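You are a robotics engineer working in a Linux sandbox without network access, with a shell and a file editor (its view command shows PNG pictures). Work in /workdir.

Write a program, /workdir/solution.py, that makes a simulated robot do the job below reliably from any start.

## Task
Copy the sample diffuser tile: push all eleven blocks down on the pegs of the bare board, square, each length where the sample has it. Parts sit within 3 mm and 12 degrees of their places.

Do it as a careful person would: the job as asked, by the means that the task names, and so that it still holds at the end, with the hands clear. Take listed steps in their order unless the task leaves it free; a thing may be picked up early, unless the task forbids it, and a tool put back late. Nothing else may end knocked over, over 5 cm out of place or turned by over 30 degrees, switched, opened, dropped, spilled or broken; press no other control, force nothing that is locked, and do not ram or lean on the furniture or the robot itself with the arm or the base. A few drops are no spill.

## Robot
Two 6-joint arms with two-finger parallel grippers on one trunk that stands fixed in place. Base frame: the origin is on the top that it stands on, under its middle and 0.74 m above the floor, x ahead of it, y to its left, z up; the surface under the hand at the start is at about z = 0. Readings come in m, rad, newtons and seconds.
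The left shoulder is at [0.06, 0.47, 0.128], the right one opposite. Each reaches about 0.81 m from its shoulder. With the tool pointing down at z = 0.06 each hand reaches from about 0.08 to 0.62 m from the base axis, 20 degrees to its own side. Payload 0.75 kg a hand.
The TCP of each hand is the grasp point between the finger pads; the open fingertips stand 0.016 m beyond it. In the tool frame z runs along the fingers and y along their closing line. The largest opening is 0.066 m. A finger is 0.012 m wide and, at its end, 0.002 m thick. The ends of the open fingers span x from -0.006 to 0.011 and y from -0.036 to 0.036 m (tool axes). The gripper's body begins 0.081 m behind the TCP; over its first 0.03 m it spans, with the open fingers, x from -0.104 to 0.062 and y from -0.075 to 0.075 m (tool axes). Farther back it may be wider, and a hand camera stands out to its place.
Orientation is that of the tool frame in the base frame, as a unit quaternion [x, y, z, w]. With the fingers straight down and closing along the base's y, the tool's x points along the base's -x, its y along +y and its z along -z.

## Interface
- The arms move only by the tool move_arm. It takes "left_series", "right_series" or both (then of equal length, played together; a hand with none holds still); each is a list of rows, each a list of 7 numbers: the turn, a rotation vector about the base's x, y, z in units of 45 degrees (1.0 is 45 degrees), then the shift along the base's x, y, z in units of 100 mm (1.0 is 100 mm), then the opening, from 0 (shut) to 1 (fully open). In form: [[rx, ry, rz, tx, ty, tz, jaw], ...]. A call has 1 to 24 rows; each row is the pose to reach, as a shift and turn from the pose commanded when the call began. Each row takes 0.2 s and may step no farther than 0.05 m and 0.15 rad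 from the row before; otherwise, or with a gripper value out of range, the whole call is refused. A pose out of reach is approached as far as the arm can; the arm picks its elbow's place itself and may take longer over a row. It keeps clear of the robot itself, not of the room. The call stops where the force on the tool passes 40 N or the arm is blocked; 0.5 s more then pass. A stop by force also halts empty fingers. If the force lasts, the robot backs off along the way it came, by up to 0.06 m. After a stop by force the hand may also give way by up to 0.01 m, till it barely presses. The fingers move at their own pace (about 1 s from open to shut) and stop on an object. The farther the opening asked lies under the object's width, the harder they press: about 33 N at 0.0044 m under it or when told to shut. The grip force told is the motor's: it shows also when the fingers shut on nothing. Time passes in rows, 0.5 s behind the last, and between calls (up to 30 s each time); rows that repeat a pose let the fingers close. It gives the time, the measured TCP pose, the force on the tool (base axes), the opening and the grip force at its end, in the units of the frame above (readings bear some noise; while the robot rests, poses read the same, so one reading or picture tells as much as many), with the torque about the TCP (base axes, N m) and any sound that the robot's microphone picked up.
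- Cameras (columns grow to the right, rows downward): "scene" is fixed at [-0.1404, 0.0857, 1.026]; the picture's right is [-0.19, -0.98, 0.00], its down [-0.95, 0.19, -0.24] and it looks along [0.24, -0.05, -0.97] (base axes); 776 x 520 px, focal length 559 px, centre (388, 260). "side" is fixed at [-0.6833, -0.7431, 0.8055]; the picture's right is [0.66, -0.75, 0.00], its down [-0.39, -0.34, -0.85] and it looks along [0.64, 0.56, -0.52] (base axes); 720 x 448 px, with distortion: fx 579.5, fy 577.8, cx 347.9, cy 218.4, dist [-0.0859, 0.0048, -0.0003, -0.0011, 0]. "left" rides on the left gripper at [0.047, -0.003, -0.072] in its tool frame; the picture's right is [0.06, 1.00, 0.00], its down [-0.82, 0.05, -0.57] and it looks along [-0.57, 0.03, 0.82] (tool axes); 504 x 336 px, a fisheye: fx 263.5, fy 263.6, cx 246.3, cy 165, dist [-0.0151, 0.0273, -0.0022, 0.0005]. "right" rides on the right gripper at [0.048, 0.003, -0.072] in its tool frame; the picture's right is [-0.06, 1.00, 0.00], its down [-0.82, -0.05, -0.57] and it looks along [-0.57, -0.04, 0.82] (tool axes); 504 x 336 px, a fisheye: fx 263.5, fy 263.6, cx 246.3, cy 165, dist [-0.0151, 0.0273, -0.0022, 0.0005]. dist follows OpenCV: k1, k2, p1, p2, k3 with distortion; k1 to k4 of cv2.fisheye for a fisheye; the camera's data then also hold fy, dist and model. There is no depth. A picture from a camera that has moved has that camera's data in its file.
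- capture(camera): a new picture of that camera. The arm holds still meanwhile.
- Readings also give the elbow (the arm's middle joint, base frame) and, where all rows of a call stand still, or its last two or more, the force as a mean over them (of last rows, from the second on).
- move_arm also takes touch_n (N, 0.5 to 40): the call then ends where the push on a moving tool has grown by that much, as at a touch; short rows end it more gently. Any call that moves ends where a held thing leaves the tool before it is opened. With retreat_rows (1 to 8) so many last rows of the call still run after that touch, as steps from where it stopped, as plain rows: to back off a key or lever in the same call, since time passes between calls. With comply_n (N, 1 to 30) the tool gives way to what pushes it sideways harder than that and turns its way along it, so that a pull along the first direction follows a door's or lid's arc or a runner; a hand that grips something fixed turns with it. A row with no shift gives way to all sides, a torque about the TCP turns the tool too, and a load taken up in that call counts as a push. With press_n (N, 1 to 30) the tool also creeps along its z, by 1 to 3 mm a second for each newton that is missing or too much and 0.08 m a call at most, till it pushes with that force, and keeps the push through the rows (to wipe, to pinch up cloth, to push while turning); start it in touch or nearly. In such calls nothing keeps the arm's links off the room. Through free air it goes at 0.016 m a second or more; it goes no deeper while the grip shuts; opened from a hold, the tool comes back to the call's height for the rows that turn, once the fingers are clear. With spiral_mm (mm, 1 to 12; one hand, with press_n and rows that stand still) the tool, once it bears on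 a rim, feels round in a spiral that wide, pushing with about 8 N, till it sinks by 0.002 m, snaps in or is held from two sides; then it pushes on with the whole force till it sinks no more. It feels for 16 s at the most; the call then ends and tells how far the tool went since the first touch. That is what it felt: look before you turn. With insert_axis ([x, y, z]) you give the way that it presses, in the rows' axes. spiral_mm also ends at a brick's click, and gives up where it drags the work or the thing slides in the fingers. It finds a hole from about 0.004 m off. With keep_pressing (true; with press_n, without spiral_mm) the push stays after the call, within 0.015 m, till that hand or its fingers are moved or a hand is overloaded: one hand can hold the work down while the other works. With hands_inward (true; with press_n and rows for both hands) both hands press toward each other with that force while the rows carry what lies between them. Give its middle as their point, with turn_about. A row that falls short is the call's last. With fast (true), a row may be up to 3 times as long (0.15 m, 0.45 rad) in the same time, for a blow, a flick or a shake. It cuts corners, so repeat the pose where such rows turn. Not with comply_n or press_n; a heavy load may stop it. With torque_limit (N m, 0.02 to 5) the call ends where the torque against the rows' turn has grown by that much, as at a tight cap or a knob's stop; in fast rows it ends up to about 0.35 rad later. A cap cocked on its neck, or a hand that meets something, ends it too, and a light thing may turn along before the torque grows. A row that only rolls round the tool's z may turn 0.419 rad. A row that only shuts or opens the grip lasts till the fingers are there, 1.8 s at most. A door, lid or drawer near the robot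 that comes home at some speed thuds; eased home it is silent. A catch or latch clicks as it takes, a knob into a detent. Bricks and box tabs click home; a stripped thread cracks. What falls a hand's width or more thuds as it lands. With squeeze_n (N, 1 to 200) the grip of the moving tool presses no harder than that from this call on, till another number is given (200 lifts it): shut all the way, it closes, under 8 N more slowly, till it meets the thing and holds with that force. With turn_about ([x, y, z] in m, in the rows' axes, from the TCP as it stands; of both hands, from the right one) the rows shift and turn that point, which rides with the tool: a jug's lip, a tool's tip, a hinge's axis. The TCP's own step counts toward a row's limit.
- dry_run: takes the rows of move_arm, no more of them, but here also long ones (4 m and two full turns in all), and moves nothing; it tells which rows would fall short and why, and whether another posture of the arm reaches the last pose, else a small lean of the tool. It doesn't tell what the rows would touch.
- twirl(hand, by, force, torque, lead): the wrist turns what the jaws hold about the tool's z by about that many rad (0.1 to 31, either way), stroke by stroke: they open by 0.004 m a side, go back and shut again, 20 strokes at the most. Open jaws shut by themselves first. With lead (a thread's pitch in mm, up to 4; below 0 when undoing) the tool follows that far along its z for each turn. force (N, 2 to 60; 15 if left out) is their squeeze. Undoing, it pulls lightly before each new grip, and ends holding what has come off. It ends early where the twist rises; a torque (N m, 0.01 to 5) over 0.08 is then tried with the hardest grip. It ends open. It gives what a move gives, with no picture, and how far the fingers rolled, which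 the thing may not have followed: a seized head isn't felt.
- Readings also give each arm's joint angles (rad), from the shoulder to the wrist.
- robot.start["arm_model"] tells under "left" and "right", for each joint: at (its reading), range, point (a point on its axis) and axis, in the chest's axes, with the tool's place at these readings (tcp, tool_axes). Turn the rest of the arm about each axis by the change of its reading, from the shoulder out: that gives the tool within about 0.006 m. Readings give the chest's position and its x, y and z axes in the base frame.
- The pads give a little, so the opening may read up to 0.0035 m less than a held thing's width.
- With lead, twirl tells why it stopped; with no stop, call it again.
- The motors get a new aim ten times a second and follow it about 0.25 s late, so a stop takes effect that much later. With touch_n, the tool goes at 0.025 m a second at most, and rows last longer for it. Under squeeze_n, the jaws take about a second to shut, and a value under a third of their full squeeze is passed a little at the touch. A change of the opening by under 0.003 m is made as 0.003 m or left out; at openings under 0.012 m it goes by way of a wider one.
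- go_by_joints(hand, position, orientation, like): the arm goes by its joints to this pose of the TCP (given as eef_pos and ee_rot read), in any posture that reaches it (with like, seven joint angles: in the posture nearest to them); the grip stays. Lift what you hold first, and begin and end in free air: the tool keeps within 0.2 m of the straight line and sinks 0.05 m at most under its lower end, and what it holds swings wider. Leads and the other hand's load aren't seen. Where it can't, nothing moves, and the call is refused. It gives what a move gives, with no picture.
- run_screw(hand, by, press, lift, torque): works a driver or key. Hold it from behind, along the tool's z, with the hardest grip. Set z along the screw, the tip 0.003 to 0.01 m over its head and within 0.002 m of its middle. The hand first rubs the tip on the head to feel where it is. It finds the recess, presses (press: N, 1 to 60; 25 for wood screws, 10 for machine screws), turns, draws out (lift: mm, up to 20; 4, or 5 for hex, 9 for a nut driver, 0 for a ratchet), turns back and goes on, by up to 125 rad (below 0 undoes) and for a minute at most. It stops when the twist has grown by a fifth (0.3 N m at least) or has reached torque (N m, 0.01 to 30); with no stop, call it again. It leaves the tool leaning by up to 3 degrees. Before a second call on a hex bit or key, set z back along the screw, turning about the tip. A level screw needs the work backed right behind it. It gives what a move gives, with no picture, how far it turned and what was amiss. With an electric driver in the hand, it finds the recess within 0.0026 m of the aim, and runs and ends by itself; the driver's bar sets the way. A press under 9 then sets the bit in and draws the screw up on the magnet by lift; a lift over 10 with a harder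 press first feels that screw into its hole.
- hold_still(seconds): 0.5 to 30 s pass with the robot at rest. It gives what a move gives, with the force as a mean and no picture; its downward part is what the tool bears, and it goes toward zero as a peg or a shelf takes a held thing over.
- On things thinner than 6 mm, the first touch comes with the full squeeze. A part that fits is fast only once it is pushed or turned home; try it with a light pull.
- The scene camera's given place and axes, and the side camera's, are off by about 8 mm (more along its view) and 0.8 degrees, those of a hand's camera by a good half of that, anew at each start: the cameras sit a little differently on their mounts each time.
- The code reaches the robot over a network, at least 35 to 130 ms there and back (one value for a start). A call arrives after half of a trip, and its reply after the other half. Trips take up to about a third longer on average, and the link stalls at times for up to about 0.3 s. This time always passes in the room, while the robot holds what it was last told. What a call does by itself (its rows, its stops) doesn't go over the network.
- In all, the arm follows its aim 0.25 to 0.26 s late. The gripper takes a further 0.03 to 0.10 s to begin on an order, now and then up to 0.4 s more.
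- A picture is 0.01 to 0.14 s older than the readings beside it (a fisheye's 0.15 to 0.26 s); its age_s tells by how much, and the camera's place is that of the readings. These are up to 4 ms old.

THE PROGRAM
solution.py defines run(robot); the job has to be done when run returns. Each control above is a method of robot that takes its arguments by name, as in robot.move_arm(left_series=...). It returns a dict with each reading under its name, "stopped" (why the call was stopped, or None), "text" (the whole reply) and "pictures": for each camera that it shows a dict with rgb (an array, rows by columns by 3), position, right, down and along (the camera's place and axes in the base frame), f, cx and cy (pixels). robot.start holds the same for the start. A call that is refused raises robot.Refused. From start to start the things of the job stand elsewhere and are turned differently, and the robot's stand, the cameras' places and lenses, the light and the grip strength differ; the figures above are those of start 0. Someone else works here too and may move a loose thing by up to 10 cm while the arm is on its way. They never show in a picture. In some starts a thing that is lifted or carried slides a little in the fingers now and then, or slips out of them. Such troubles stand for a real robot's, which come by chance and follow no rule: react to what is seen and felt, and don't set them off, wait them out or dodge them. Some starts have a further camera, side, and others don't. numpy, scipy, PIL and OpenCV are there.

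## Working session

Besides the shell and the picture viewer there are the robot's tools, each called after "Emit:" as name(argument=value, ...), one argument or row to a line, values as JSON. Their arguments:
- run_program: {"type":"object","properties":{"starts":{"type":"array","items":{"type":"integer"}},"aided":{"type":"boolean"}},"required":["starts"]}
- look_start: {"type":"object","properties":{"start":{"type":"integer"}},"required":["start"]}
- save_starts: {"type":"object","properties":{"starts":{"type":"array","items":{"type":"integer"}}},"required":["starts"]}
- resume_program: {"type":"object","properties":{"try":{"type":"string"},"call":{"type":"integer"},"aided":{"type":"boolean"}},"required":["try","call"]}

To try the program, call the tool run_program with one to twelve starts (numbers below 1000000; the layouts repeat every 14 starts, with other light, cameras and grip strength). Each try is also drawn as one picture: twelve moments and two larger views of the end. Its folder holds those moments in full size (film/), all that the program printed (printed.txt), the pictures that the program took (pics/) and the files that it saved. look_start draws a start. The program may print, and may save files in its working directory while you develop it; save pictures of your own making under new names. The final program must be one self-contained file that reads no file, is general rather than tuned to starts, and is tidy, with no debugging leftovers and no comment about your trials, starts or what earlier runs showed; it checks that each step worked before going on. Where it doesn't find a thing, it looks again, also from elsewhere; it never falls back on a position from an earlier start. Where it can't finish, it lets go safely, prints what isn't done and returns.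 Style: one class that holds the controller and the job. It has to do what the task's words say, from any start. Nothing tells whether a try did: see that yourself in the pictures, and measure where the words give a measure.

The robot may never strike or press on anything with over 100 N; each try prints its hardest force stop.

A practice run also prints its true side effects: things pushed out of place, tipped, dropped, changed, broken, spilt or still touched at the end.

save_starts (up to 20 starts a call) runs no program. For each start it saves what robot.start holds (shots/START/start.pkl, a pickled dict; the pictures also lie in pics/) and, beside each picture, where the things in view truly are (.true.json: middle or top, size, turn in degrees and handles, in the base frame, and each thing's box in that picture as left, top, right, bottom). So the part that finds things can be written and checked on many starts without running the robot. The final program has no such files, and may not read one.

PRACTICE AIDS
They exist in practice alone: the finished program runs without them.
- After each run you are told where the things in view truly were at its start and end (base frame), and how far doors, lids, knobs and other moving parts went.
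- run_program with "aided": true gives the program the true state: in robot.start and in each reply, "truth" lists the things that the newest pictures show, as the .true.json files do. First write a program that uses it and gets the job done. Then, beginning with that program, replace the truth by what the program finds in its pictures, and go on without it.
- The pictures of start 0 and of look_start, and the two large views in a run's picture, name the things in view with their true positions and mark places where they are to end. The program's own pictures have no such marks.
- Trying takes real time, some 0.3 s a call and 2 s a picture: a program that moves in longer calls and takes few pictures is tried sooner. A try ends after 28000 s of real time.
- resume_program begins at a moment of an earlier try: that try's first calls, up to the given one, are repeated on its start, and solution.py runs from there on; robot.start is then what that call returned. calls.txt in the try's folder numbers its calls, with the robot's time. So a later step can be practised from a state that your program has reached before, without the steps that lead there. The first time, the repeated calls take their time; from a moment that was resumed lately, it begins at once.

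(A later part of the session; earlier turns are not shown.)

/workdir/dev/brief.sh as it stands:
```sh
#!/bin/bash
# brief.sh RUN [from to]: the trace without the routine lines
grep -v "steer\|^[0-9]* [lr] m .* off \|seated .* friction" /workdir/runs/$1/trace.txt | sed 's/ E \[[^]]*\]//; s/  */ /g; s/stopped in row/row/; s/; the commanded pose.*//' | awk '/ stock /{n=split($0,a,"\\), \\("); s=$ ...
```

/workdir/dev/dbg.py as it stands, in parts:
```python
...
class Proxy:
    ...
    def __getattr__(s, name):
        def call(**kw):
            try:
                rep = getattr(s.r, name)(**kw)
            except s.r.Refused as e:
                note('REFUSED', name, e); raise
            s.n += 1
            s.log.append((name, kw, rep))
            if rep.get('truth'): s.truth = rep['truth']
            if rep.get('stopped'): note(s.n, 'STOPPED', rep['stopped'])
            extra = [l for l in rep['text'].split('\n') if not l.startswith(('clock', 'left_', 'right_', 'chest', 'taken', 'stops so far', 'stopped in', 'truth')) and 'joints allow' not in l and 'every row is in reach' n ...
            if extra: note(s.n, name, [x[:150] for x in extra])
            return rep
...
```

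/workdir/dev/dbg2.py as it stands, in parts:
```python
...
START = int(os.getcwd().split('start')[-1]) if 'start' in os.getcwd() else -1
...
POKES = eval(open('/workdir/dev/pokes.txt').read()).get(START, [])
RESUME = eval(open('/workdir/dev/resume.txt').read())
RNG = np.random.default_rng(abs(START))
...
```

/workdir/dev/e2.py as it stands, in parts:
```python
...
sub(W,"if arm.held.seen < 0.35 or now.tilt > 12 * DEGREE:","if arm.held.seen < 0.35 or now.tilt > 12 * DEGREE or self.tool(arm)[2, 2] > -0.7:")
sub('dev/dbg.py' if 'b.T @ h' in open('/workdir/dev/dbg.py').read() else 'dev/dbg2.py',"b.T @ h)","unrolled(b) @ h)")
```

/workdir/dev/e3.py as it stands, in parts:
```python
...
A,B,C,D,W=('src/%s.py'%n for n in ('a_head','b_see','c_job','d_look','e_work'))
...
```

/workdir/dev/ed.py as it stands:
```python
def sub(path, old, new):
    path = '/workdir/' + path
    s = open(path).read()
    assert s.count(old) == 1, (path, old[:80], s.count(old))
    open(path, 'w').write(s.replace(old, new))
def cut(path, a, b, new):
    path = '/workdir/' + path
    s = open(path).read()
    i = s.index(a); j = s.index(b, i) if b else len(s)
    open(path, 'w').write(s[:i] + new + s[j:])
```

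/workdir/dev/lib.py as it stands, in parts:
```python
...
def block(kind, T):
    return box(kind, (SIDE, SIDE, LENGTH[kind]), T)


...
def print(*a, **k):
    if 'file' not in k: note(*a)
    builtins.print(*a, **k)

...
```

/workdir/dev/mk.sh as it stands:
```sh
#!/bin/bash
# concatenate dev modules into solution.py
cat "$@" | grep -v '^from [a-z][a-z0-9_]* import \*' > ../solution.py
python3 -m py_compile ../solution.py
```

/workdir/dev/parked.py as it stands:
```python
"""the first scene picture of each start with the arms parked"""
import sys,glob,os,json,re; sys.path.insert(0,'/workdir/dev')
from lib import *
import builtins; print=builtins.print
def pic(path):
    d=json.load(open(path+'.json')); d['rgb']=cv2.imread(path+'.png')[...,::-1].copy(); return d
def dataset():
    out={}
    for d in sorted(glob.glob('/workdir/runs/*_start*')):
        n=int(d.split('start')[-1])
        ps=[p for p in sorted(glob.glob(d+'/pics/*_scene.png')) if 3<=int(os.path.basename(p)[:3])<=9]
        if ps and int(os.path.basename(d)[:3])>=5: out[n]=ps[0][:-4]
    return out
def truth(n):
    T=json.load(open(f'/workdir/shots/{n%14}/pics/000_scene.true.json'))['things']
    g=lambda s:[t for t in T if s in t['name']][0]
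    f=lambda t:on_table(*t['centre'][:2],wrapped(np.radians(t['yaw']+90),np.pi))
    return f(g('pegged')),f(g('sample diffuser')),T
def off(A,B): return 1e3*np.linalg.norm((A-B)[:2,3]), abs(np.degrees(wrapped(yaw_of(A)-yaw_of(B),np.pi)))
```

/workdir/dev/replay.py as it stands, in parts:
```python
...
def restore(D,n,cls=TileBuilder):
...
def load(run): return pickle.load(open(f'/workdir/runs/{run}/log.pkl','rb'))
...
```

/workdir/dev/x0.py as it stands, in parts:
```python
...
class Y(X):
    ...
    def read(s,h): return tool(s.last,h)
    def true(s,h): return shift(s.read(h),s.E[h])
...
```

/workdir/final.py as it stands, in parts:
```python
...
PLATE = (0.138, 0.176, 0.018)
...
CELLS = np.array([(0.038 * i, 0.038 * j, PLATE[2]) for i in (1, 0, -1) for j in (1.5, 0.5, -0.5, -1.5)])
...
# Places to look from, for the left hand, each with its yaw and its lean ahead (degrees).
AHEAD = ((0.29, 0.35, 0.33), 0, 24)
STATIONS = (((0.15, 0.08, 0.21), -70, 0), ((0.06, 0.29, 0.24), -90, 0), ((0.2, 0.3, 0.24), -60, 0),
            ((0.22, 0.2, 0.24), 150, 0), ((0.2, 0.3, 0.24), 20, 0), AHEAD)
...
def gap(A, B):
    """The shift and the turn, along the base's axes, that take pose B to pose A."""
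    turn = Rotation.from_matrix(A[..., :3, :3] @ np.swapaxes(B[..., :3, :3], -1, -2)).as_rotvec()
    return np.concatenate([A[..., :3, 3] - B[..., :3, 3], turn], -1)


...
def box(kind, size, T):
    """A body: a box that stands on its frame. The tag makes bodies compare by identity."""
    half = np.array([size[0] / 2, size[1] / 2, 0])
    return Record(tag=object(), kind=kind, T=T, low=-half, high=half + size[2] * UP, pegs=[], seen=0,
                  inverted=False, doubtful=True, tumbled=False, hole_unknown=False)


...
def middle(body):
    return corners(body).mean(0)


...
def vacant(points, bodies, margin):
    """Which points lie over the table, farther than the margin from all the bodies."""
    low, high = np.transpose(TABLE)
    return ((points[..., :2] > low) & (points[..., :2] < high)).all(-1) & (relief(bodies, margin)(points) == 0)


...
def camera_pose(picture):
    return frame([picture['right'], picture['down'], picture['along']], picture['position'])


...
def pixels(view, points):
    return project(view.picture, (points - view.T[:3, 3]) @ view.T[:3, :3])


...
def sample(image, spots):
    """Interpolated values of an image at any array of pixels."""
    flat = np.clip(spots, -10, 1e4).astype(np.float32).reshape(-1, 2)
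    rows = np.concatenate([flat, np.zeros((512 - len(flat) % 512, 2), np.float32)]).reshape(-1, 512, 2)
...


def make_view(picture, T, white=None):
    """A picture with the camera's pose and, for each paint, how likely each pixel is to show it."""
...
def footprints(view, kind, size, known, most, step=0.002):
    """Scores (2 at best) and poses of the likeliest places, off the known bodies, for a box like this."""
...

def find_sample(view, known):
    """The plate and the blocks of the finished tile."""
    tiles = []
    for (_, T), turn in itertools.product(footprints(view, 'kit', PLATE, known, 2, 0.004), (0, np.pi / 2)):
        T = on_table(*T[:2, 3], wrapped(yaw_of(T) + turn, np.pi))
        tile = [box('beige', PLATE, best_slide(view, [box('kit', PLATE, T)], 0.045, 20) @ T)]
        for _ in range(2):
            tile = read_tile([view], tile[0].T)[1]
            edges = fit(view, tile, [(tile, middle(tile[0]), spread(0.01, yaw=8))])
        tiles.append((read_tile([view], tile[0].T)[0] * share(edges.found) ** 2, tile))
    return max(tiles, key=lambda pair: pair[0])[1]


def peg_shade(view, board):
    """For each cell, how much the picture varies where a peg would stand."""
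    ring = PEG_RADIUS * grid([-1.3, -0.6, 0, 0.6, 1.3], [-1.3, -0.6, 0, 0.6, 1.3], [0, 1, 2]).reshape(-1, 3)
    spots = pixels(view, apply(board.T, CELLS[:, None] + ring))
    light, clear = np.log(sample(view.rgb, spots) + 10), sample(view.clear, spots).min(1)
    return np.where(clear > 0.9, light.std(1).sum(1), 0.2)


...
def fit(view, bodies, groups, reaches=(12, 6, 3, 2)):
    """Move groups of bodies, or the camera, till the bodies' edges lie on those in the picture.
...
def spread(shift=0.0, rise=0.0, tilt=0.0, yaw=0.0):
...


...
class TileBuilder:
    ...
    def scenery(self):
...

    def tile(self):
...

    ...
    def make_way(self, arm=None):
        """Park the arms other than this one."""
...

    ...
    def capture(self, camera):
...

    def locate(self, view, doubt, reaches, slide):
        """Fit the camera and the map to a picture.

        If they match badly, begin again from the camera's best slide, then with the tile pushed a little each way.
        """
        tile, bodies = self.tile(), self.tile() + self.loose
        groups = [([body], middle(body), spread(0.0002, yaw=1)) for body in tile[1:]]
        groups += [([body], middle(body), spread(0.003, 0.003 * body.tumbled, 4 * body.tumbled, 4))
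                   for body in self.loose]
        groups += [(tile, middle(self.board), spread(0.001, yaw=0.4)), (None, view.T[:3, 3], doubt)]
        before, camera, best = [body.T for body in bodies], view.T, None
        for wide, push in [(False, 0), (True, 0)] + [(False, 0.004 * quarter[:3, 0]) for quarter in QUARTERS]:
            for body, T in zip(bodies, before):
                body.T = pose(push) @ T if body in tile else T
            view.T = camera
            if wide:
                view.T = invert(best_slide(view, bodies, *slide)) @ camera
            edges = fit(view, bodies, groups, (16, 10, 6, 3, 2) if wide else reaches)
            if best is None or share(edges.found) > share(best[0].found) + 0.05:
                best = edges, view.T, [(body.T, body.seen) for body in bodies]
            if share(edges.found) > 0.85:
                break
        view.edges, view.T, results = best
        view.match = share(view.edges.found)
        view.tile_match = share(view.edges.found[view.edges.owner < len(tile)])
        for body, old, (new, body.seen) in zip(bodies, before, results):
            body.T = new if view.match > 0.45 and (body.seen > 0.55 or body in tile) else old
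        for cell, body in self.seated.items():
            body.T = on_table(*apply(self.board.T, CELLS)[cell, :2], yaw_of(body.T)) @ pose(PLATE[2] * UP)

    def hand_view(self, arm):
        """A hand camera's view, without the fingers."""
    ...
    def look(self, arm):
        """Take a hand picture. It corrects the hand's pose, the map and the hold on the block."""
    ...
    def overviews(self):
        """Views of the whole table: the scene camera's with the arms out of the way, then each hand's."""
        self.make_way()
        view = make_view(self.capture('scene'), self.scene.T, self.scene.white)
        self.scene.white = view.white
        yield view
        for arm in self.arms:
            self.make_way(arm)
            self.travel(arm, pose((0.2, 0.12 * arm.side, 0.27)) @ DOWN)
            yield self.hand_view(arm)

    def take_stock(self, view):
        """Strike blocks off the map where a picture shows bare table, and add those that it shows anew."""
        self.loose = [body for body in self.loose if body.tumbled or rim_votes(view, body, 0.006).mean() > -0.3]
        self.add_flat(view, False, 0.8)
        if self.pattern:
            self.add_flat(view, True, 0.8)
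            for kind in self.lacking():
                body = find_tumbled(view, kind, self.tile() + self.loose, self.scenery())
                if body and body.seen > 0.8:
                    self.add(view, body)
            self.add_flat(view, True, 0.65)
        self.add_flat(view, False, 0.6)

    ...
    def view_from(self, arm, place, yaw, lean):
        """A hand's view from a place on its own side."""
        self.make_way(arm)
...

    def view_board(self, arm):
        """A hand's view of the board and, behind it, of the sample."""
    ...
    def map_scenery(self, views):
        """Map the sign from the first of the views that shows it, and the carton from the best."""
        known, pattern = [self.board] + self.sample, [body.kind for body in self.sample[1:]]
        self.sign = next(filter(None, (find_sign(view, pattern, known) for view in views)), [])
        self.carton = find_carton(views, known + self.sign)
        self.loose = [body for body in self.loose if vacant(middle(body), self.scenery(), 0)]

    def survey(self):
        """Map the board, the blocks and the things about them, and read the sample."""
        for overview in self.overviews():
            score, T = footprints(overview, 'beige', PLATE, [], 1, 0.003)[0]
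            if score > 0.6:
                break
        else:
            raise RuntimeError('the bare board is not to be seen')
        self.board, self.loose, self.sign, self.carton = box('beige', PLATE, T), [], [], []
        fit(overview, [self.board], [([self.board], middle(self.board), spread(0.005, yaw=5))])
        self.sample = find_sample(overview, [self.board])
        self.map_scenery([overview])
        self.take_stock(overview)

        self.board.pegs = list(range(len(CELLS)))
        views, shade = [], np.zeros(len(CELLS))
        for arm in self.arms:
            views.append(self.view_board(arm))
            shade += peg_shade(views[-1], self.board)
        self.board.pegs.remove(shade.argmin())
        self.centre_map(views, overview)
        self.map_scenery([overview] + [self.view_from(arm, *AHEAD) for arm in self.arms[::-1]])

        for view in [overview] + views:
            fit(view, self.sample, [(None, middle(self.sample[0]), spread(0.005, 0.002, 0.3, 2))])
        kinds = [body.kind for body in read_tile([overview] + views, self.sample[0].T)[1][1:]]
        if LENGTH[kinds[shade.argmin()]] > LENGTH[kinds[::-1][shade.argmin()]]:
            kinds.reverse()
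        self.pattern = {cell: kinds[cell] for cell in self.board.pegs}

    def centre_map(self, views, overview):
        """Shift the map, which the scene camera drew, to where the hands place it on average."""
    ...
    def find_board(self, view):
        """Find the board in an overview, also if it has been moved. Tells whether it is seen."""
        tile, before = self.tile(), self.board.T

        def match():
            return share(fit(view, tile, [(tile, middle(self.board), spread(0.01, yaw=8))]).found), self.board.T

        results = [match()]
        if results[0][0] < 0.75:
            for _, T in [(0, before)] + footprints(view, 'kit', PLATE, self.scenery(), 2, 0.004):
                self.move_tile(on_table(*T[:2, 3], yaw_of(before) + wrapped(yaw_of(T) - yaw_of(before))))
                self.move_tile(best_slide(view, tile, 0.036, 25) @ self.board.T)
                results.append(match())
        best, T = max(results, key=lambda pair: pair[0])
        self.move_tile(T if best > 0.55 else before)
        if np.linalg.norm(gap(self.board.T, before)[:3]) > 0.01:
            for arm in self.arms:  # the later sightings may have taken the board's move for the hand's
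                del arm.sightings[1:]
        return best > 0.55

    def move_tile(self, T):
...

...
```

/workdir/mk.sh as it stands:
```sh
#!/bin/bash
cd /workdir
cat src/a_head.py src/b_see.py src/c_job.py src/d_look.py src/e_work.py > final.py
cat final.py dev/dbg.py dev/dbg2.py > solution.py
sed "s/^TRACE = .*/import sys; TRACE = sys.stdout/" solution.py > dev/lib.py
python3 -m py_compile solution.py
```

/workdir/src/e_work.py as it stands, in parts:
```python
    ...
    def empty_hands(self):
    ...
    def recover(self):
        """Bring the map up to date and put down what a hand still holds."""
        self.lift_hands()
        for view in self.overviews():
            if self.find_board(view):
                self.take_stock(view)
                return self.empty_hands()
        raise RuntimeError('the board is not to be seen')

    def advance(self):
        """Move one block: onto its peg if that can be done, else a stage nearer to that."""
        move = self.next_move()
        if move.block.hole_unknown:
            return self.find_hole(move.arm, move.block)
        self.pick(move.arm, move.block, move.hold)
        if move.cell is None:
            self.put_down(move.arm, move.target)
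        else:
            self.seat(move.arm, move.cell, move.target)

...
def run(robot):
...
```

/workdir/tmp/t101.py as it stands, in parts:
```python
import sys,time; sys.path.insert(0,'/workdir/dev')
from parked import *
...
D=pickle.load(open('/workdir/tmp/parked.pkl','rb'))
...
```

View /workdir/tmp/v.png

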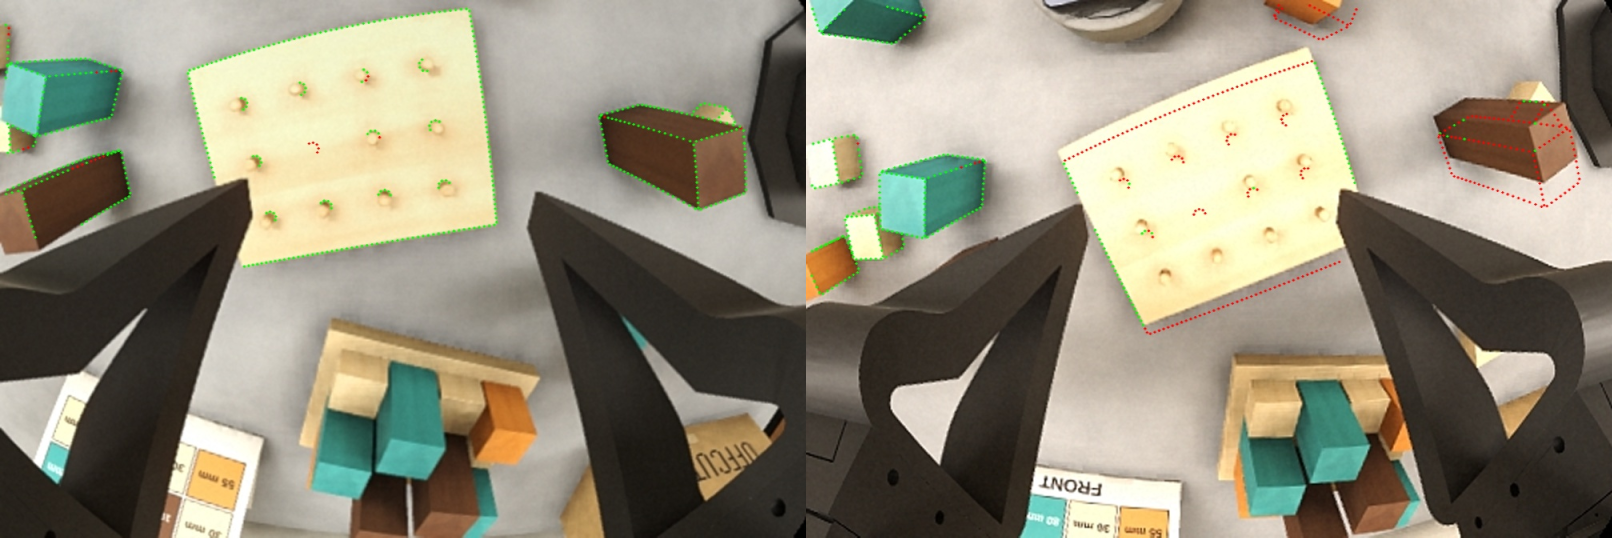

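```bash
cd /workdir; cat > tmp/e50.py <<'E'
import sys; sys.path.insert(0,'/workdir/dev')
from ed import *
sub('src/a_head.py',"AHEAD = ((0.29, 0.35, 0.33), 0, 24)\n","OVERHEAD, AHEAD = ((0.16, 0.04, 0.25), 0, -10), ((0.29, 0.35, 0.33), 0, 24)\n")
sub('src/b_see.py','''def find_sample(view, known):
    """The plate and the blocks of the finished tile."""
    tiles = []
    for (_, T), turn in itertools.product(footprints(view, 'kit', PLATE, known, 2, 0.004), (0, np.pi / 2)):
''','''def find_sample(view):
    """The plate and the blocks of the finished tile."""
    tiles = []
    for (_, T), turn in itertools.product(footprints(view, 'kit', PLATE, [], 4, 0.004), (0, np.pi / 2)):
''')
sub('src/b_see.py','''def peg_shade(view, board):''','''def find_bare_board(view, known):
    """The bare board, if most of it is in plain view."""
    score, T = footprints(view, 'beige', PLATE, known, 1, 0.003)[0]
    board = box('beige', PLATE, T)
    fit(view, [board], [([board], middle(board), spread(0.005, yaw=5))])
    return board if score > 1.2 and board.seen > 0.6 else None


def peg_shade(view, board):''')
sub('src/d_look.py','''        tile, bodies = self.tile(), self.tile() + self.loose
        groups = [([body], middle(body), spread(0.0002, yaw=1)) for body in tile[1:]]
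''','''        tile = self.tile() or self.sample
        bodies = tile + self.loose
        groups = [([body], middle(body), spread(0.0002, yaw=1)) for body in tile[1:]]
''')
sub('src/d_look.py',"groups += [(tile, middle(self.board), spread(0.001, yaw=0.4))","groups += [(tile, middle(tile[0]), spread(0.001, yaw=0.4))")
cut('src/d_look.py','''        """Views of the whole table''','''    def take_stock''','''        """Views of the table: the scene camera's with the arms out of the way, then each hand's of its middle."""
        self.make_way()
        view = make_view(self.capture('scene'), self.scene.T, self.scene.white)
        self.scene.white = view.white
        yield view
        for arm in self.arms:
            yield self.view_from(arm, *OVERHEAD)

''')
sub('src/d_look.py',"known, pattern = [self.board] + self.sample, [body.kind for body in self.sample[1:]]","known, pattern = self.tile() + self.sample, [body.kind for body in self.sample[1:]]")
sub('src/d_look.py',"if vacant(middle(body), self.scenery(), 0)]","if vacant(middle(body), self.tile() + self.scenery(), 0)]")
cut('src/d_look.py','''    def survey(self):''','''        self.centre_map(views, overview)''','''    def draw_map(self):
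        """Map the table anew. Returns the scene camera's view; the hands look for the board if that hides it."""
        views = self.overviews()
        overview = next(views)
        self.sample = find_sample(overview)
        self.board, self.loose = find_bare_board(overview, self.sample), []
        self.map_scenery([overview])
        self.take_stock(overview)
        self.board = self.board or next(filter(None, (find_bare_board(view, self.sample) for view in views)), None)
        if not self.board:
            raise RuntimeError('the bare board is not to be seen')
        return overview

    def survey(self):
        """Map the table, find the cell that has no peg, and read the sample."""
        overview = self.draw_map()
        self.board.pegs = list(range(len(CELLS)))
        views, shade = [], np.zeros(len(CELLS))
        for arm in self.arms:
            views.append(self.view_board(arm))
            shade += peg_shade(views[-1], self.board) * (views[-1].tile_match > 0.7)
        if not shade.any():
            raise RuntimeError('the hands do not see the pegs')
        self.board.pegs.remove(shade.argmin())
''')
sub('src/d_look.py','''also if it has been moved. Tells whether it is seen."""''','''also if it has been moved. Returns what share of its edges is seen."""''')
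sub('src/d_look.py','''        best, T = max(results, key=lambda pair: pair[0])
        self.move_tile(T if best > 0.55 else before)
''','''        best, T = max(results, key=lambda pair: pair[0] + 0.1 * (pair is results[0]))
        self.move_tile(T if best > 0.55 else before)
''')
sub('src/d_look.py',"        return best > 0.55\n","        return best\n")
cut('src/e_work.py','''        for view in self.overviews():
            if self.find_board''','''    def advance''','''        views = []
        for view in self.overviews():
            views.append(view)
            if self.find_board(view) > (0.55 if views[1:] else 0.75):
                break
        else:
            raise RuntimeError('the board is not to be seen')
        for view in views:
            self.take_stock(view)
        self.empty_hands()

''')
E
python3 tmp/e50.py && ./mk.sh && awk 'length>120' final.py; sed -n '/def draw_map/,/def centre_map/p' src/d_look.py
```

```text
    def draw_map(self):
        """Map the table anew. Returns the scene camera's view; the hands look for the board if that hides it."""
        views = self.overviews()
        overview = next(views)
        self.sample = find_sample(overview)
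        self.board, self.loose = find_bare_board(overview, self.sample), []
        self.map_scenery([overview])
        self.take_stock(overview)
        self.board = self.board or next(filter(None, (find_bare_board(view, self.sample) for view in views)), None)
        if not self.board:
            raise RuntimeError('the bare board is not to be seen')
        return overview

    def survey(self):
        """Map the table, find the cell that has no peg, and read the sample."""
        overview = self.draw_map()
        self.board.pegs = list(range(len(CELLS)))
        views, shade = [], np.zeros(len(CELLS))
        for arm in self.arms:
            views.append(self.view_board(arm))
            shade += peg_shade(views[-1], self.board) * (views[-1].tile_match > 0.7)
        if not shade.any():
            raise RuntimeError('the hands do not see the pegs')
        self.board.pegs.remove(shade.argmin())
        self.centre_map(views, overview)
        self.map_scenery([overview] + [self.view_from(arm, *AHEAD) for arm in self.arms[::-1]])

        for view in [overview] + views:
            fit(view, self.sample, [(None, middle(self.sample[0]), spread(0.005, 0.002, 0.3, 2))])
        kinds = [body.kind for body in read_tile([overview] + views, self.sample[0].T)[1][1:]]
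        if LENGTH[kinds[shade.argmin()]] > LENGTH[kinds[::-1][shade.argmin()]]:
            kinds.reverse()
        self.pattern = {cell: kinds[cell] for cell in self.board.pegs}

    def centre_map(self, views, overview):
```

```bash
cd /workdir; cat > tmp/e51.py <<'E'
import sys; sys.path.insert(0,'/workdir/dev')
from ed import *
sub('src/d_look.py',"self.board, self.loose = find_bare_board(overview, self.sample), []","self.board, self.loose, self.pattern = find_bare_board(overview, self.sample), [], {}")
s=open('/workdir/dev/dbg.py').read()
assert "            s.n += 1\n" in s
s=s.replace("            s.n += 1\n","            s.n += 1\n            if name == 'capture' and kw['camera'] == 'scene' and START in HIDE: hide(rep['pictures']['scene'])\n")
s+='''
def hide(P):
    import json
    T = json.load(open('/workdir/shots/%d/pics/000_scene.true.json' % (START % 14)))['things']
    c = np.array([t for t in T if 'pegged' in t['name']][0]['centre']) + (*HIDE[START], 0)
    v = Record(picture=P, T=camera_pose(P)); a, b, d = pixels(v, np.array([c, c + (0, -0.1, 0), c + (-0.1, 0, 0)]))
    head = cv2.imread('/workdir/runs/049_start205/pics/006_scene.png')[..., ::-1]
    mask = cv2.fillPoly(np.zeros(head.shape[:2], np.uint8), [np.int32([(324, 210), (332, 208), (418, 238), (423, 248), (415, 282), (405, 286), (375, 277), (372, 322), (345, 322), (333, 262), (314, 252)])], 255)
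    M = cv2.getAffineTransform(np.float32([(367, 247), (417, 247), (367, 297)]), np.float32([a, b, d]))
    m = cv2.warpAffine(mask, M, (776, 520))[..., None] / 255.
    P['rgb'] = np.uint8(P['rgb'] * (1 - m) + cv2.warpAffine(np.ascontiguousarray(head), M, (776, 520)) * m)
'''
open('/workdir/dev/dbg.py','w').write(s)
s=open('/workdir/dev/dbg2.py').read()
s=s.replace("RESUME = eval","HIDE = eval(open('/workdir/dev/hide.txt').read())\nRESUME = eval") if 'RESUME = eval' in s else s
open('/workdir/dev/dbg2.py','w').write(s)
E
python3 tmp/e51.py; grep -n "RESUME = eval\|HIDE = \|def survey" dev/dbg*.py
```

```text
dev/dbg2.py:29:HIDE = eval(open('/workdir/dev/hide.txt').read())
dev/dbg2.py:30:RESUME = eval(open('/workdir/dev/resume.txt').read())
dev/dbg2.py:60:    def survey(s):
```

```bash
cd /workdir; python3 - <<'E'
import numpy as np
r=np.random.default_rng(1)
S=[300,301,302,306,309,310,311,313,318,322]
open('dev/hide.txt','w').write(repr({s:(round(r.uniform(-.05,.03),3),round(r.uniform(-.05,.05),3)) for s in S}))
open('dev/pokes.txt','w').write(repr({s:['fail','end'] for s in S+[205,331]}))
print([s%14 for s in S])
E
cat dev/hide.txt; ./mk.sh; awk 'length>120' final.py
```

```text
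[6, 7, 8, 12, 1, 2, 3, 5, 10, 0]
{300: (-0.009, 0.045), 301: (-0.038, 0.045), 302: (-0.025, -0.008), 306: (0.016, -0.009), 309: (-0.006, -0.047), 310: (0.01, 0.004), 311: (-0.024, 0.029), 313: (-0.026, -0.005), 318: (-0.039, -0.01), 322: (-0.034, -0.024)}
```

Emit:
run_program(
  starts=[205,331,300,301,302,306],
  aided=true,
)

```text
start 205: the program ran to its end; ended at 55 s after 23 calls; force stops 0; side effects: none; picture: runs/056_start205/film.png
truly, at the start (base frame, m): pegged diffuser board middle [0.174, -0.034, 0.015], turned -77.0 degrees; medium diffuser block middle [0.139, 0.161, 0.028], turned -95.0 degrees; short diffuser block middle [-0.012, -0.27, 0.015], turned -130.0 degrees; long diffuser block middle [0.186, -0.203, 0.04], turned -106.0 degrees; short diffuser block middle [0.093, 0.225, 0.015], turned -119.0 degrees; short diffuser block middle [0.204, -0.266, 0.015], turned -105.0 degrees; extra long diffuser block middle [0.007, 0.092, 0.053], turned -127.0 degrees; long diffuser block middle [0.251, 0.159, 0.04], turned -72.0 degrees; long diffuser block middle [-0.012, -0.16, 0.04], turned -46.0 degrees; short diffuser block middle [0.314, 0.247, 0.015], turned -96.0 degrees; extra long diffuser block middle [0.242, -0.2, 0.053], turned -90.0 degrees; medium diffuser block middle [0.103, -0.275, 0.028], turned -86.0 degrees; sample diffuser tile middle [0.386, 0.011, 0.062], turned -65.0 degrees; sample sign middle [0.484, -0.237, 0.107], turned -90.0 degrees; offcuts carton middle [0.5, 0.408, 0.06], turned -86.0 degrees
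truly, at the end (base frame, m): pegged diffuser board middle [0.174, -0.034, 0.015], turned -77.0 degrees; medium diffuser block middle [0.139, 0.161, 0.028], turned -95.0 degrees; short diffuser block middle [-0.012, -0.27, 0.015], turned -130.0 degrees; long diffuser block middle [0.186, -0.203, 0.04], turned -106.0 degrees; short diffuser block middle [0.093, 0.225, 0.015], turned -119.0 degrees; short diffuser block middle [0.204, -0.266, 0.015], turned -105.0 degrees; extra long diffuser block middle [0.007, 0.092, 0.053], turned -127.0 degrees; long diffuser block middle [0.251, 0.159, 0.04], turned -72.0 degrees; long diffuser block middle [-0.012, -0.16, 0.04], turned -46.0 degrees; short diffuser block middle [0.314, 0.247, 0.015], turned -96.0 degrees; extra long diffuser block middle [0.242, -0.2, 0.053], turned -90.0 degrees; medium diffuser block middle [0.103, -0.275, 0.028], turned -86.0 degrees; offcuts carton middle [0.5, 0.408, 0.06], turned -86.0 degrees; sample sign middle [0.484, -0.237, 0.107], turned -90.0 degrees
Trouble: resumed

start 331: the program ran to its end; ended at 54 s after 23 calls; force stops 0; side effects: none; picture: runs/056_start331/film.png
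truly, at the start (base frame, m): pegged diffuser board middle [0.174, -0.034, 0.015], turned -77.0 degrees; medium diffuser block middle [0.139, 0.161, 0.028], turned -95.0 degrees; short diffuser block middle [-0.012, -0.27, 0.015], turned -130.0 degrees; long diffuser block middle [0.186, -0.203, 0.04], turned -106.0 degrees; short diffuser block middle [0.093, 0.225, 0.015], turned -119.0 degrees; short diffuser block middle [0.204, -0.266, 0.015], turned -105.0 degrees; extra long diffuser block middle [0.007, 0.092, 0.053], turned -127.0 degrees; long diffuser block middle [0.251, 0.159, 0.04], turned -72.0 degrees; long diffuser block middle [-0.012, -0.16, 0.04], turned -46.0 degrees; short diffuser block middle [0.314, 0.247, 0.015], turned -96.0 degrees; extra long diffuser block middle [0.242, -0.2, 0.053], turned -90.0 degrees; medium diffuser block middle [0.103, -0.275, 0.028], turned -86.0 degrees; sample diffuser tile middle [0.386, 0.011, 0.062], turned -65.0 degrees; sample sign middle [0.484, -0.237, 0.107], turned -90.0 degrees; offcuts carton middle [0.5, 0.408, 0.06], turned -86.0 degrees
truly, at the end (base frame, m): pegged diffuser board middle [0.174, -0.034, 0.015], turned -77.0 degrees; medium diffuser block middle [0.139, 0.161, 0.028], turned -95.0 degrees; short diffuser block middle [-0.012, -0.27, 0.015], turned -130.0 degrees; long diffuser block middle [0.186, -0.203, 0.04], turned -106.0 degrees; short diffuser block middle [0.093, 0.225, 0.015], turned -119.0 degrees; short diffuser block middle [0.204, -0.266, 0.015], turned -105.0 degrees; extra long diffuser block middle [0.007, 0.092, 0.053], turned -127.0 degrees; long diffuser block middle [0.251, 0.159, 0.04], turned -72.0 degrees; long diffuser block middle [-0.012, -0.16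, 0.04], turned -46.0 degrees; short diffuser block middle [0.314, 0.247, 0.015], turned -96.0 degrees; extra long diffuser block middle [0.242, -0.2, 0.053], turned -90.0 degrees; medium diffuser block middle [0.103, -0.275, 0.028], turned -86.0 degrees; offcuts carton middle [0.5, 0.408, 0.06], turned -86.0 degrees; sample sign middle [0.484, -0.237, 0.107], turned -90.0 degrees
Trouble: resumed

start 300: the program ran to its end; ended at 54 s after 23 calls; force stops 0; side effects: none; picture: runs/056_start300/film.png
truly, at the start (base frame, m): pegged diffuser board middle [0.156, -0.073, 0.015], turned -75.0 degrees; medium diffuser block middle [0.004, 0.15, 0.028], turned -88.0 degrees; short diffuser block middle [0.047, -0.264, 0.015], turned -69.0 degrees; long diffuser block middle [0.137, -0.25, 0.04], turned -99.0 degrees; short diffuser block middle [0.095, 0.308, 0.015], turned -84.0 degrees; short diffuser block middle [0.187, -0.325, 0.015], turned -125.0 degrees; extra long diffuser block middle [0.032, 0.095, 0.053], turned -82.0 degrees; long diffuser block middle [0.123, 0.204, 0.04], turned -48.0 degrees; long diffuser block middle [-0.019, -0.224, 0.04], turned -72.0 degrees; short diffuser block middle [0.183, 0.273, 0.015], turned -46.0 degrees; extra long diffuser block middle [0.312, -0.171, 0.053], turned -92.0 degrees; medium diffuser block middle [0.222, -0.239, 0.028], turned -65.0 degrees; sample diffuser tile middle [0.407, 0.076, 0.062], turned -54.0 degrees; sample sign middle [0.402, -0.324, 0.107], turned -88.0 degrees; offcuts carton middle [0.5, 0.408, 0.06], turned -86.0 degrees
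truly, at the end (base frame, m): pegged diffuser board middle [0.156, -0.073, 0.015], turned -75.0 degrees; medium diffuser block middle [0.004, 0.15, 0.028], turned -88.0 degrees; short diffuser block middle [0.047, -0.264, 0.015], turned -69.0 degrees; long diffuser block middle [0.137, -0.25, 0.04], turned -99.0 degrees; short diffuser block middle [0.095, 0.308, 0.015], turned -84.0 degrees; short diffuser block middle [0.187, -0.325, 0.015], turned -125.0 degrees; extra long diffuser block middle [0.032, 0.095, 0.053], turned -82.0 degrees; long diffuser block middle [0.123, 0.204, 0.04], turned -48.0 degrees; long diffuser block middle [-0.019, -0.224, 0.04], turned -72.0 degrees; short diffuser block middle [0.183, 0.273, 0.015], turned -46.0 degrees; extra long diffuser block middle [0.312, -0.171, 0.053], turned -92.0 degrees; medium diffuser block middle [0.222, -0.239, 0.028], turned -65.0 degrees; sample sign middle [0.402, -0.324, 0.107], turned -88.0 degrees; offcuts carton middle [0.5, 0.408, 0.06], turned -86.0 degrees
Trouble: resumed

start 301: the program ran to its end; ended at 63 s after 26 calls; force stops 0; side effects: none; picture: runs/056_start301/film.png
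truly, at the start (base frame, m): pegged diffuser board middle [0.175, -0.04, 0.015], turned -102.0 degrees; medium diffuser block middle [0.009, 0.102, 0.028], turned -98.0 degrees; short diffuser block middle [-0.026, -0.327, 0.015], turned -134.0 degrees; long diffuser block middle [0.172, -0.209, 0.04], turned -89.0 degrees; short diffuser block middle [0.124, 0.311, 0.015], turned -70.0 degrees; short diffuser block middle [0.31, -0.287, 0.015], turned -74.0 degrees; extra long diffuser block middle [0.15, 0.118, 0.053], turned -127.0 degrees; long diffuser block middle [0.108, 0.188, 0.04], turned -107.0 degrees; long diffuser block middle [0.034, -0.196, 0.04], turned -93.0 degrees; short diffuser block middle [0.305, 0.222, 0.015], turned -74.0 degrees; extra long diffuser block middle [0.241, -0.26, 0.053], turned -59.0 degrees; medium diffuser block middle [0.12, -0.266, 0.028], turned -83.0 degrees; sample diffuser tile middle [0.417, 0.072, 0.062], turned -58.0 degrees; sample sign middle [0.453, -0.326, 0.107], turned -99.0 degrees; offcuts carton middle [0.5, 0.408, 0.06], turned -86.0 degrees
truly, at the end (base frame, m): pegged diffuser board middle [0.175, -0.04, 0.015], turned -102.0 degrees; medium diffuser block middle [0.009, 0.102, 0.028], turned -98.0 degrees; short diffuser block middle [-0.026, -0.327, 0.015], turned -134.0 degrees; long diffuser block middle [0.172, -0.209, 0.04], turned -89.0 degrees; short diffuser block middle [0.124, 0.311, 0.015], turned -70.0 degrees; short diffuser block middle [0.31, -0.287, 0.015], turned -74.0 degrees; extra long diffuser block middle [0.15, 0.118, 0.053], turned -127.0 degrees; long diffuser block middle [0.108, 0.188, 0.04], turned -107.0 degrees; long diffuser block middle [0.034, -0.196, 0.04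], turned -93.0 degrees; short diffuser block middle [0.305, 0.222, 0.015], turned -74.0 degrees; extra long diffuser block middle [0.241, -0.26, 0.053], turned -59.0 degrees; medium diffuser block middle [0.12, -0.266, 0.028], turned -83.0 degrees; sample sign middle [0.453, -0.326, 0.107], turned -99.0 degrees; offcuts carton middle [0.5, 0.408, 0.06], turned -86.0 degrees
Trouble: resumed

start 302: the program ran to its end; ended at 103 s after 35 calls; force stops 0; side effects: none; picture: runs/056_start302/film.png
truly, at the start (base frame, m): pegged diffuser board middle [0.151, -0.057, 0.015], turned -81.0 degrees; medium diffuser block middle [0.014, 0.109, 0.028], turned -65.0 degrees; short diffuser block middle [0.007, -0.322, 0.015], turned -73.0 degrees; long diffuser block middle [0.029, -0.127, 0.04], turned -66.0 degrees; short diffuser block middle [0.134, 0.224, 0.015], turned -93.0 degrees; short diffuser block middle [0.185, -0.329, 0.015], turned -90.0 degrees; extra long diffuser block middle [0.117, 0.091, 0.053], turned -121.0 degrees; long diffuser block middle [0.272, 0.059, 0.04], turned -79.0 degrees; long diffuser block middle [0.095, -0.232, 0.04], turned -57.0 degrees; short diffuser block middle [0.197, 0.258, 0.015], turned -86.0 degrees; extra long diffuser block middle [0.189, -0.262, 0.053], turned -116.0 degrees; medium diffuser block middle [0.192, -0.197, 0.028], turned -83.0 degrees; sample diffuser tile middle [0.425, 0.0, 0.062], turned -68.0 degrees; sample sign middle [0.346, -0.262, 0.107], turned -92.0 degrees; offcuts carton middle [0.5, 0.408, 0.06], turned -86.0 degrees
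truly, at the end (base frame, m): pegged diffuser board middle [0.151, -0.057, 0.015], turned -81.0 degrees; medium diffuser block middle [0.014, 0.109, 0.028], turned -65.0 degrees; short diffuser block middle [0.007, -0.322, 0.015], turned -73.0 degrees; long diffuser block middle [0.029, -0.127, 0.04], turned -66.0 degrees; short diffuser block middle [0.134, 0.224, 0.015], turned -93.0 degrees; short diffuser block middle [0.185, -0.329, 0.015], turned -90.0 degrees; extra long diffuser block middle [0.117, 0.091, 0.053], turned -121.0 degrees; long diffuser block middle [0.272, 0.059, 0.04], turned -79.0 degrees; long diffuser block middle [0.095, -0.232, 0.04], turned -57.0 degrees; short diffuser block middle [0.197, 0.258, 0.015], turned -86.0 degrees; extra long diffuser block middle [0.189, -0.262, 0.053], turned -116.0 degrees; medium diffuser block middle [0.192, -0.197, 0.028], turned -83.0 degrees; sample sign middle [0.346, -0.262, 0.107], turned -92.0 degrees; offcuts carton middle [0.5, 0.408, 0.06], turned -86.0 degrees
Trouble: resumed

start 306: the program ran to its end; ended at 54 s after 23 calls; force stops 0; side effects: none; picture: runs/056_start306/film.png
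truly, at the start (base frame, m): pegged diffuser board middle [0.149, -0.01, 0.015], turned -103.0 degrees; medium diffuser block middle [0.049, 0.17, 0.028], turned -104.0 degrees; short diffuser block middle [-0.01, -0.325, 0.015], turned -109.0 degrees; long diffuser block middle [0.021, -0.123, 0.04], turned -86.0 degrees; short diffuser block middle [0.123, 0.308, 0.015], turned -69.0 degrees; short diffuser block middle [0.202, -0.301, 0.015], turned -139.0 degrees; extra long diffuser block middle [0.113, 0.162, 0.053], turned -90.0 degrees; long diffuser block middle [0.149, 0.232, 0.04], turned -93.0 degrees; long diffuser block middle [0.126, -0.246, 0.04], turned -103.0 degrees; short diffuser block middle [0.173, 0.166, 0.015], turned -48.0 degrees; extra long diffuser block middle [0.29, -0.247, 0.053], turned -99.0 degrees; medium diffuser block middle [0.059, -0.235, 0.028], turned -114.0 degrees; sample diffuser tile middle [0.446, 0.011, 0.062], turned -60.0 degrees; offcuts carton middle [0.5, 0.408, 0.06], turned -86.0 degrees; sample sign middle [0.41, -0.275, 0.107], turned -92.0 degrees
truly, at the end (base frame, m): pegged diffuser board middle [0.149, -0.01, 0.015], turned -103.0 degrees; medium diffuser block middle [0.049, 0.17, 0.028], turned -104.0 degrees; short diffuser block middle [-0.01, -0.325, 0.015], turned -109.0 degrees; long diffuser block middle [0.021, -0.123, 0.04], turned -86.0 degrees; short diffuser block middle [0.123, 0.308, 0.015], turned -69.0 degrees; short diffuser block middle [0.202, -0.301, 0.015], turned -139.0 degrees; extra long diffuser block middle [0.113, 0.162, 0.053], turned -90.0 degrees; long diffuser block middle [0.149, 0.232, 0.04], turned -93.0 degrees; long diffuser block middle [0.126, -0.246,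 0.04], turned -103.0 degrees; short diffuser block middle [0.173, 0.166, 0.015], turned -48.0 degrees; extra long diffuser block middle [0.29, -0.247, 0.053], turned -99.0 degrees; medium diffuser block middle [0.059, -0.235, 0.028], turned -114.0 degrees; sample sign middle [0.41, -0.275, 0.107], turned -92.0 degrees; offcuts carton middle [0.5, 0.408, 0.06], turned -86.0 degrees
Trouble: resumed
```

```bash
cd /workdir; for s in 205 331 300 301 302 306; do echo "-- $s"; dev/brief.sh 056_start$s 1 99 60 | sed 's/ stock \([0-9]*\):.*/ stock \1/; s/ F .*//' | tr '\n' '|'; echo; done
```

```text
-- 205
5 stock 11|7 l m 0.92/964 b0.92|9 l m 0.98/493 b0.97|12 r m 0.97/470 b0.96|14 r m 0.00/0 b0.00|17 l m 0.00/0 b0.00|pattern te be br or be br - te or be te be scenery 17 carton|Trouble: resumed|21 l m 0.97/408 b1.00|21 stock 11|21 stock 11|
-- 331
5 stock 11|7 l m 0.91/1000 b0.89|9 l m 0.95/500 b0.94|12 r m 0.96/508 b0.95|14 r m 0.00/0 b0.00|17 l m 0.00/0 b0.00|pattern te be br or be br - te or be te be scenery 17 carton|Trouble: resumed|21 l m 0.95/477 b1.00|21 stock 11|21 stock 11|
-- 300
5 stock 11|7 l m 0.88/917 b0.93|9 l m 0.97/669 b0.96|12 r m 0.96/616 b0.96|14 r m 0.27/8 b0.00|17 l m 0.00/0 b0.00|pattern te be br or be br - te or be te be scenery 17 carton|Trouble: resumed|21 l m 0.98/483 b1.00|21 stock 11|21 stock 11|
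-- 301
5 stock 10|7 l m 0.95/892 b0.94|9 l m 0.96/545 b0.97|12 r m 0.94/482 b0.97|14 r m 0.00/0 b0.00|17 l m 0.00/0 b0.00|pattern te be br or be br - te or be te be scenery 17 carton|20 r m 0.93/463 b0.99|20 stock 11|Trouble: resumed|24 l m 0.97/548 b1.00|24 stock 11|24 stock 11|
-- 302
5 stock 10|7 l m 0.92/963 b0.88|9 l m 0.95/772 b0.96|12 r m 0.97/588 b0.97|14 r m 0.00/0 b0.00|17 l m 0.00/0 b0.00|pattern te be br or be br - te or be te be scenery 17 carton|20 r m 0.97/586 b0.98|20 stock 10|23 l m 0.97/758 b0.97|23 stock 10|26 r m 0.96/406 b0.97|26 stock 10|29 l m 0.97/430 b0.99|29 stock 11|Trouble: resumed|33 l m 0.99/492 b1.00|33 stock 11|33 stock 11|
-- 306
5 stock 11|7 l m 0.92/926 b0.89|9 l m 0.96/674 b0.96|12 r m 0.97/725 b0.97|14 r m 0.00/0 b0.00|17 l m 0.00/0 b0.00|pattern te be br or be br - te or be te be scenery 17 carton|Trouble: resumed|21 l m 0.94/524 b1.00|21 stock 11|21 stock 11|
```

```bash
cd /workdir; cat > tmp/t104.py <<'E'
import sys; sys.path.insert(0,'/workdir/tmp')
from t101 import *
import lib
SAM={r[0]:[box('beige',PLATE,r[2][0])]+[block(k,T) for T,k in zip(r[2][1:],r[3][1:])] for r in pickle.load(open('/workdir/tmp/samples.pkl','rb'))}
def one(n):
    if n==205: return []
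    r=np.random.default_rng(n); out=[]
    v=make_view(D[n],camera_pose(D[n])); B=find_bare_board(v,SAM[n]).T
    for k in range(12):
        P=dict(D[n]); lib.START=n; lib.HIDE[n]=(r.uniform(-.13,.03),r.uniform(-.15,.15)); hide(P)
        v=make_view(P,camera_pose(P)); b=find_bare_board(v,SAM[n])
        out.append((n,*lib.HIDE[n],*(off(b.T,B) if b else (-1,-1)),b.seen if b else 0))
    return out
if __name__=='__main__':
    cv2.setNumThreads(1)
    with Pool(2) as p: R=np.array(sum(p.map(one,sorted(D)),[]))
    ok=R[:,3]>=0; print(len(R),ok.sum(),np.percentile(R[ok,3],[50,90,99,100]),np.percentile(R[ok,4],[50,90,99,100]))
    print(R[np.argsort(-R[:,3])[:6]])
E
time python3 tmp/t104.py
```

```text
636 332 [0.26 1.18 6.66 7.54] [0.09 0.32 1.63 2.21]
[[82.   -0.11 -0.    7.54  0.12  0.81]
 [82.   -0.09  0.    7.52  0.17  0.75]
 [17.    0.01 -0.1   6.67  0.07  0.73]
 [ 3.   -0.01 -0.12  6.67  0.27  0.66]
 [ 5.    0.01 -0.13  6.63  0.11  0.74]
 [21.   -0.06 -0.15  6.61  0.11  0.77]]
real	5m7.693s
user	9m21.343s
sys	0m1.600s
```

```bash
cd /workdir; cat > tmp/t105.py <<'E'
import sys; sys.path.insert(0,'/workdir/dev')
from replay import *
import builtins; print=builtins.print
from multiprocessing import Pool
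def one(run):
    D=load(run); out=[]
    for n in sorted(D['states'])[:1 if run.startswith('056') else 2]:
        j,arm=restore(D,n); B=j.board; j.board=None
        for a in j.arms: a.balks=0; a.sightings=[]
        v=j.look(arm)
        score,T=footprints(v,'beige',PLATE,j.sample,1,0.003)[0]
        b=box('beige',PLATE,T); fit(v,[b],[([b],middle(b),spread(.005,yaw=5))])
        out.append((int(run.split('start')[1]),n,v.match,score,b.seen,*(np.abs(gap(b.T,B.T)*U)[[0,1,5]] if B else (0,0,0))))
    return out
if __name__=='__main__':
    cv2.setNumThreads(1)
    runs=[os.path.basename(p) for g in ('038','040','046','056') for p in sorted(glob.glob(f'/workdir/runs/{g}*'))]
    with Pool(2) as p: R=np.array(sum(p.map(one,runs),[]))
    print(len(R)); print(np.percentile(R[:,2:],[0,5,50,95,100],axis=0))
    for k in (2,3,4): print(R[np.argsort(R[:,k])[:4]])
E
time python3 tmp/t105.py
```

```text
62
[[  0.85   0.2    0.39   0.     0.     0.  ]
 [  0.89   1.37   0.99   0.     0.     0.  ]
 [  0.92   1.54   1.     0.85   0.29   0.06]
 [  0.95   1.65   1.     3.62   1.62   0.2 ]
 [  0.96   1.7    1.   115.48 232.22  68.53]]
[[101.    10.     0.85   1.54   1.     0.67   0.6    0.08]
 [ 10.     7.     0.88   1.55   1.     0.95   0.39   0.06]
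 [300.     7.     0.88   1.47   0.95   0.     0.     0.  ]
 [ 83.    10.     0.89   1.6    1.     2.18   0.02   0.03]]
[[ 78.    10.     0.92   0.2    0.39 115.48 232.22  68.53]
 [ 11.     7.     0.91   0.43   1.     0.75   0.45   0.02]
 [106.     7.     0.96   0.81   1.     1.04   0.65   0.1 ]
 [ 12.     7.     0.94   1.37   1.     0.79   0.29   0.03]]
[[ 78.    10.     0.92   0.2    0.39 115.48 232.22  68.53]
 [300.     7.     0.88   1.47   0.95   0.     0.     0.  ]
 [205.     7.     0.92   1.46   0.99   0.     0.     0.  ]
 [ 81.    10.     0.91   1.44   0.99   1.11   1.22   0.33]]
real	1m14.314s
user	2m14.107s
sys	0m3.350s
```

```bash
cd /workdir; cat > tmp/t106.py <<'E'
import sys; sys.path.insert(0,'/workdir/dev')
from replay import *
import builtins; print=builtins.print
top,low=[],[]
for run,n in (('038_start78',10),('040_start11',7),('046_start106',7)):
    D=load(run); j,arm=restore(D,n); v=j.hand_view(arm); rgb=v.picture['rgb']
    top.append(rgb[...,::-1]); low.append(np.uint8(255*np.dstack([v.paint['table'],v.paint['beige'],v.paint['glare']])))
    print(v.white, rgb[70,260], rgb[20,100])
cv2.imwrite('/workdir/tmp/v.png',np.vstack([np.hstack(top),np.hstack(low)]))
E
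python3 tmp/t106.py
```

```text
[-0.01  0.02  5.47] [253 254 254] [247 252 250]
[0.03 0.04 5.4 ] [255 253 243] [226 221 212]
[0.02 0.08 5.33] [252 253 209] [218 214 200]
```

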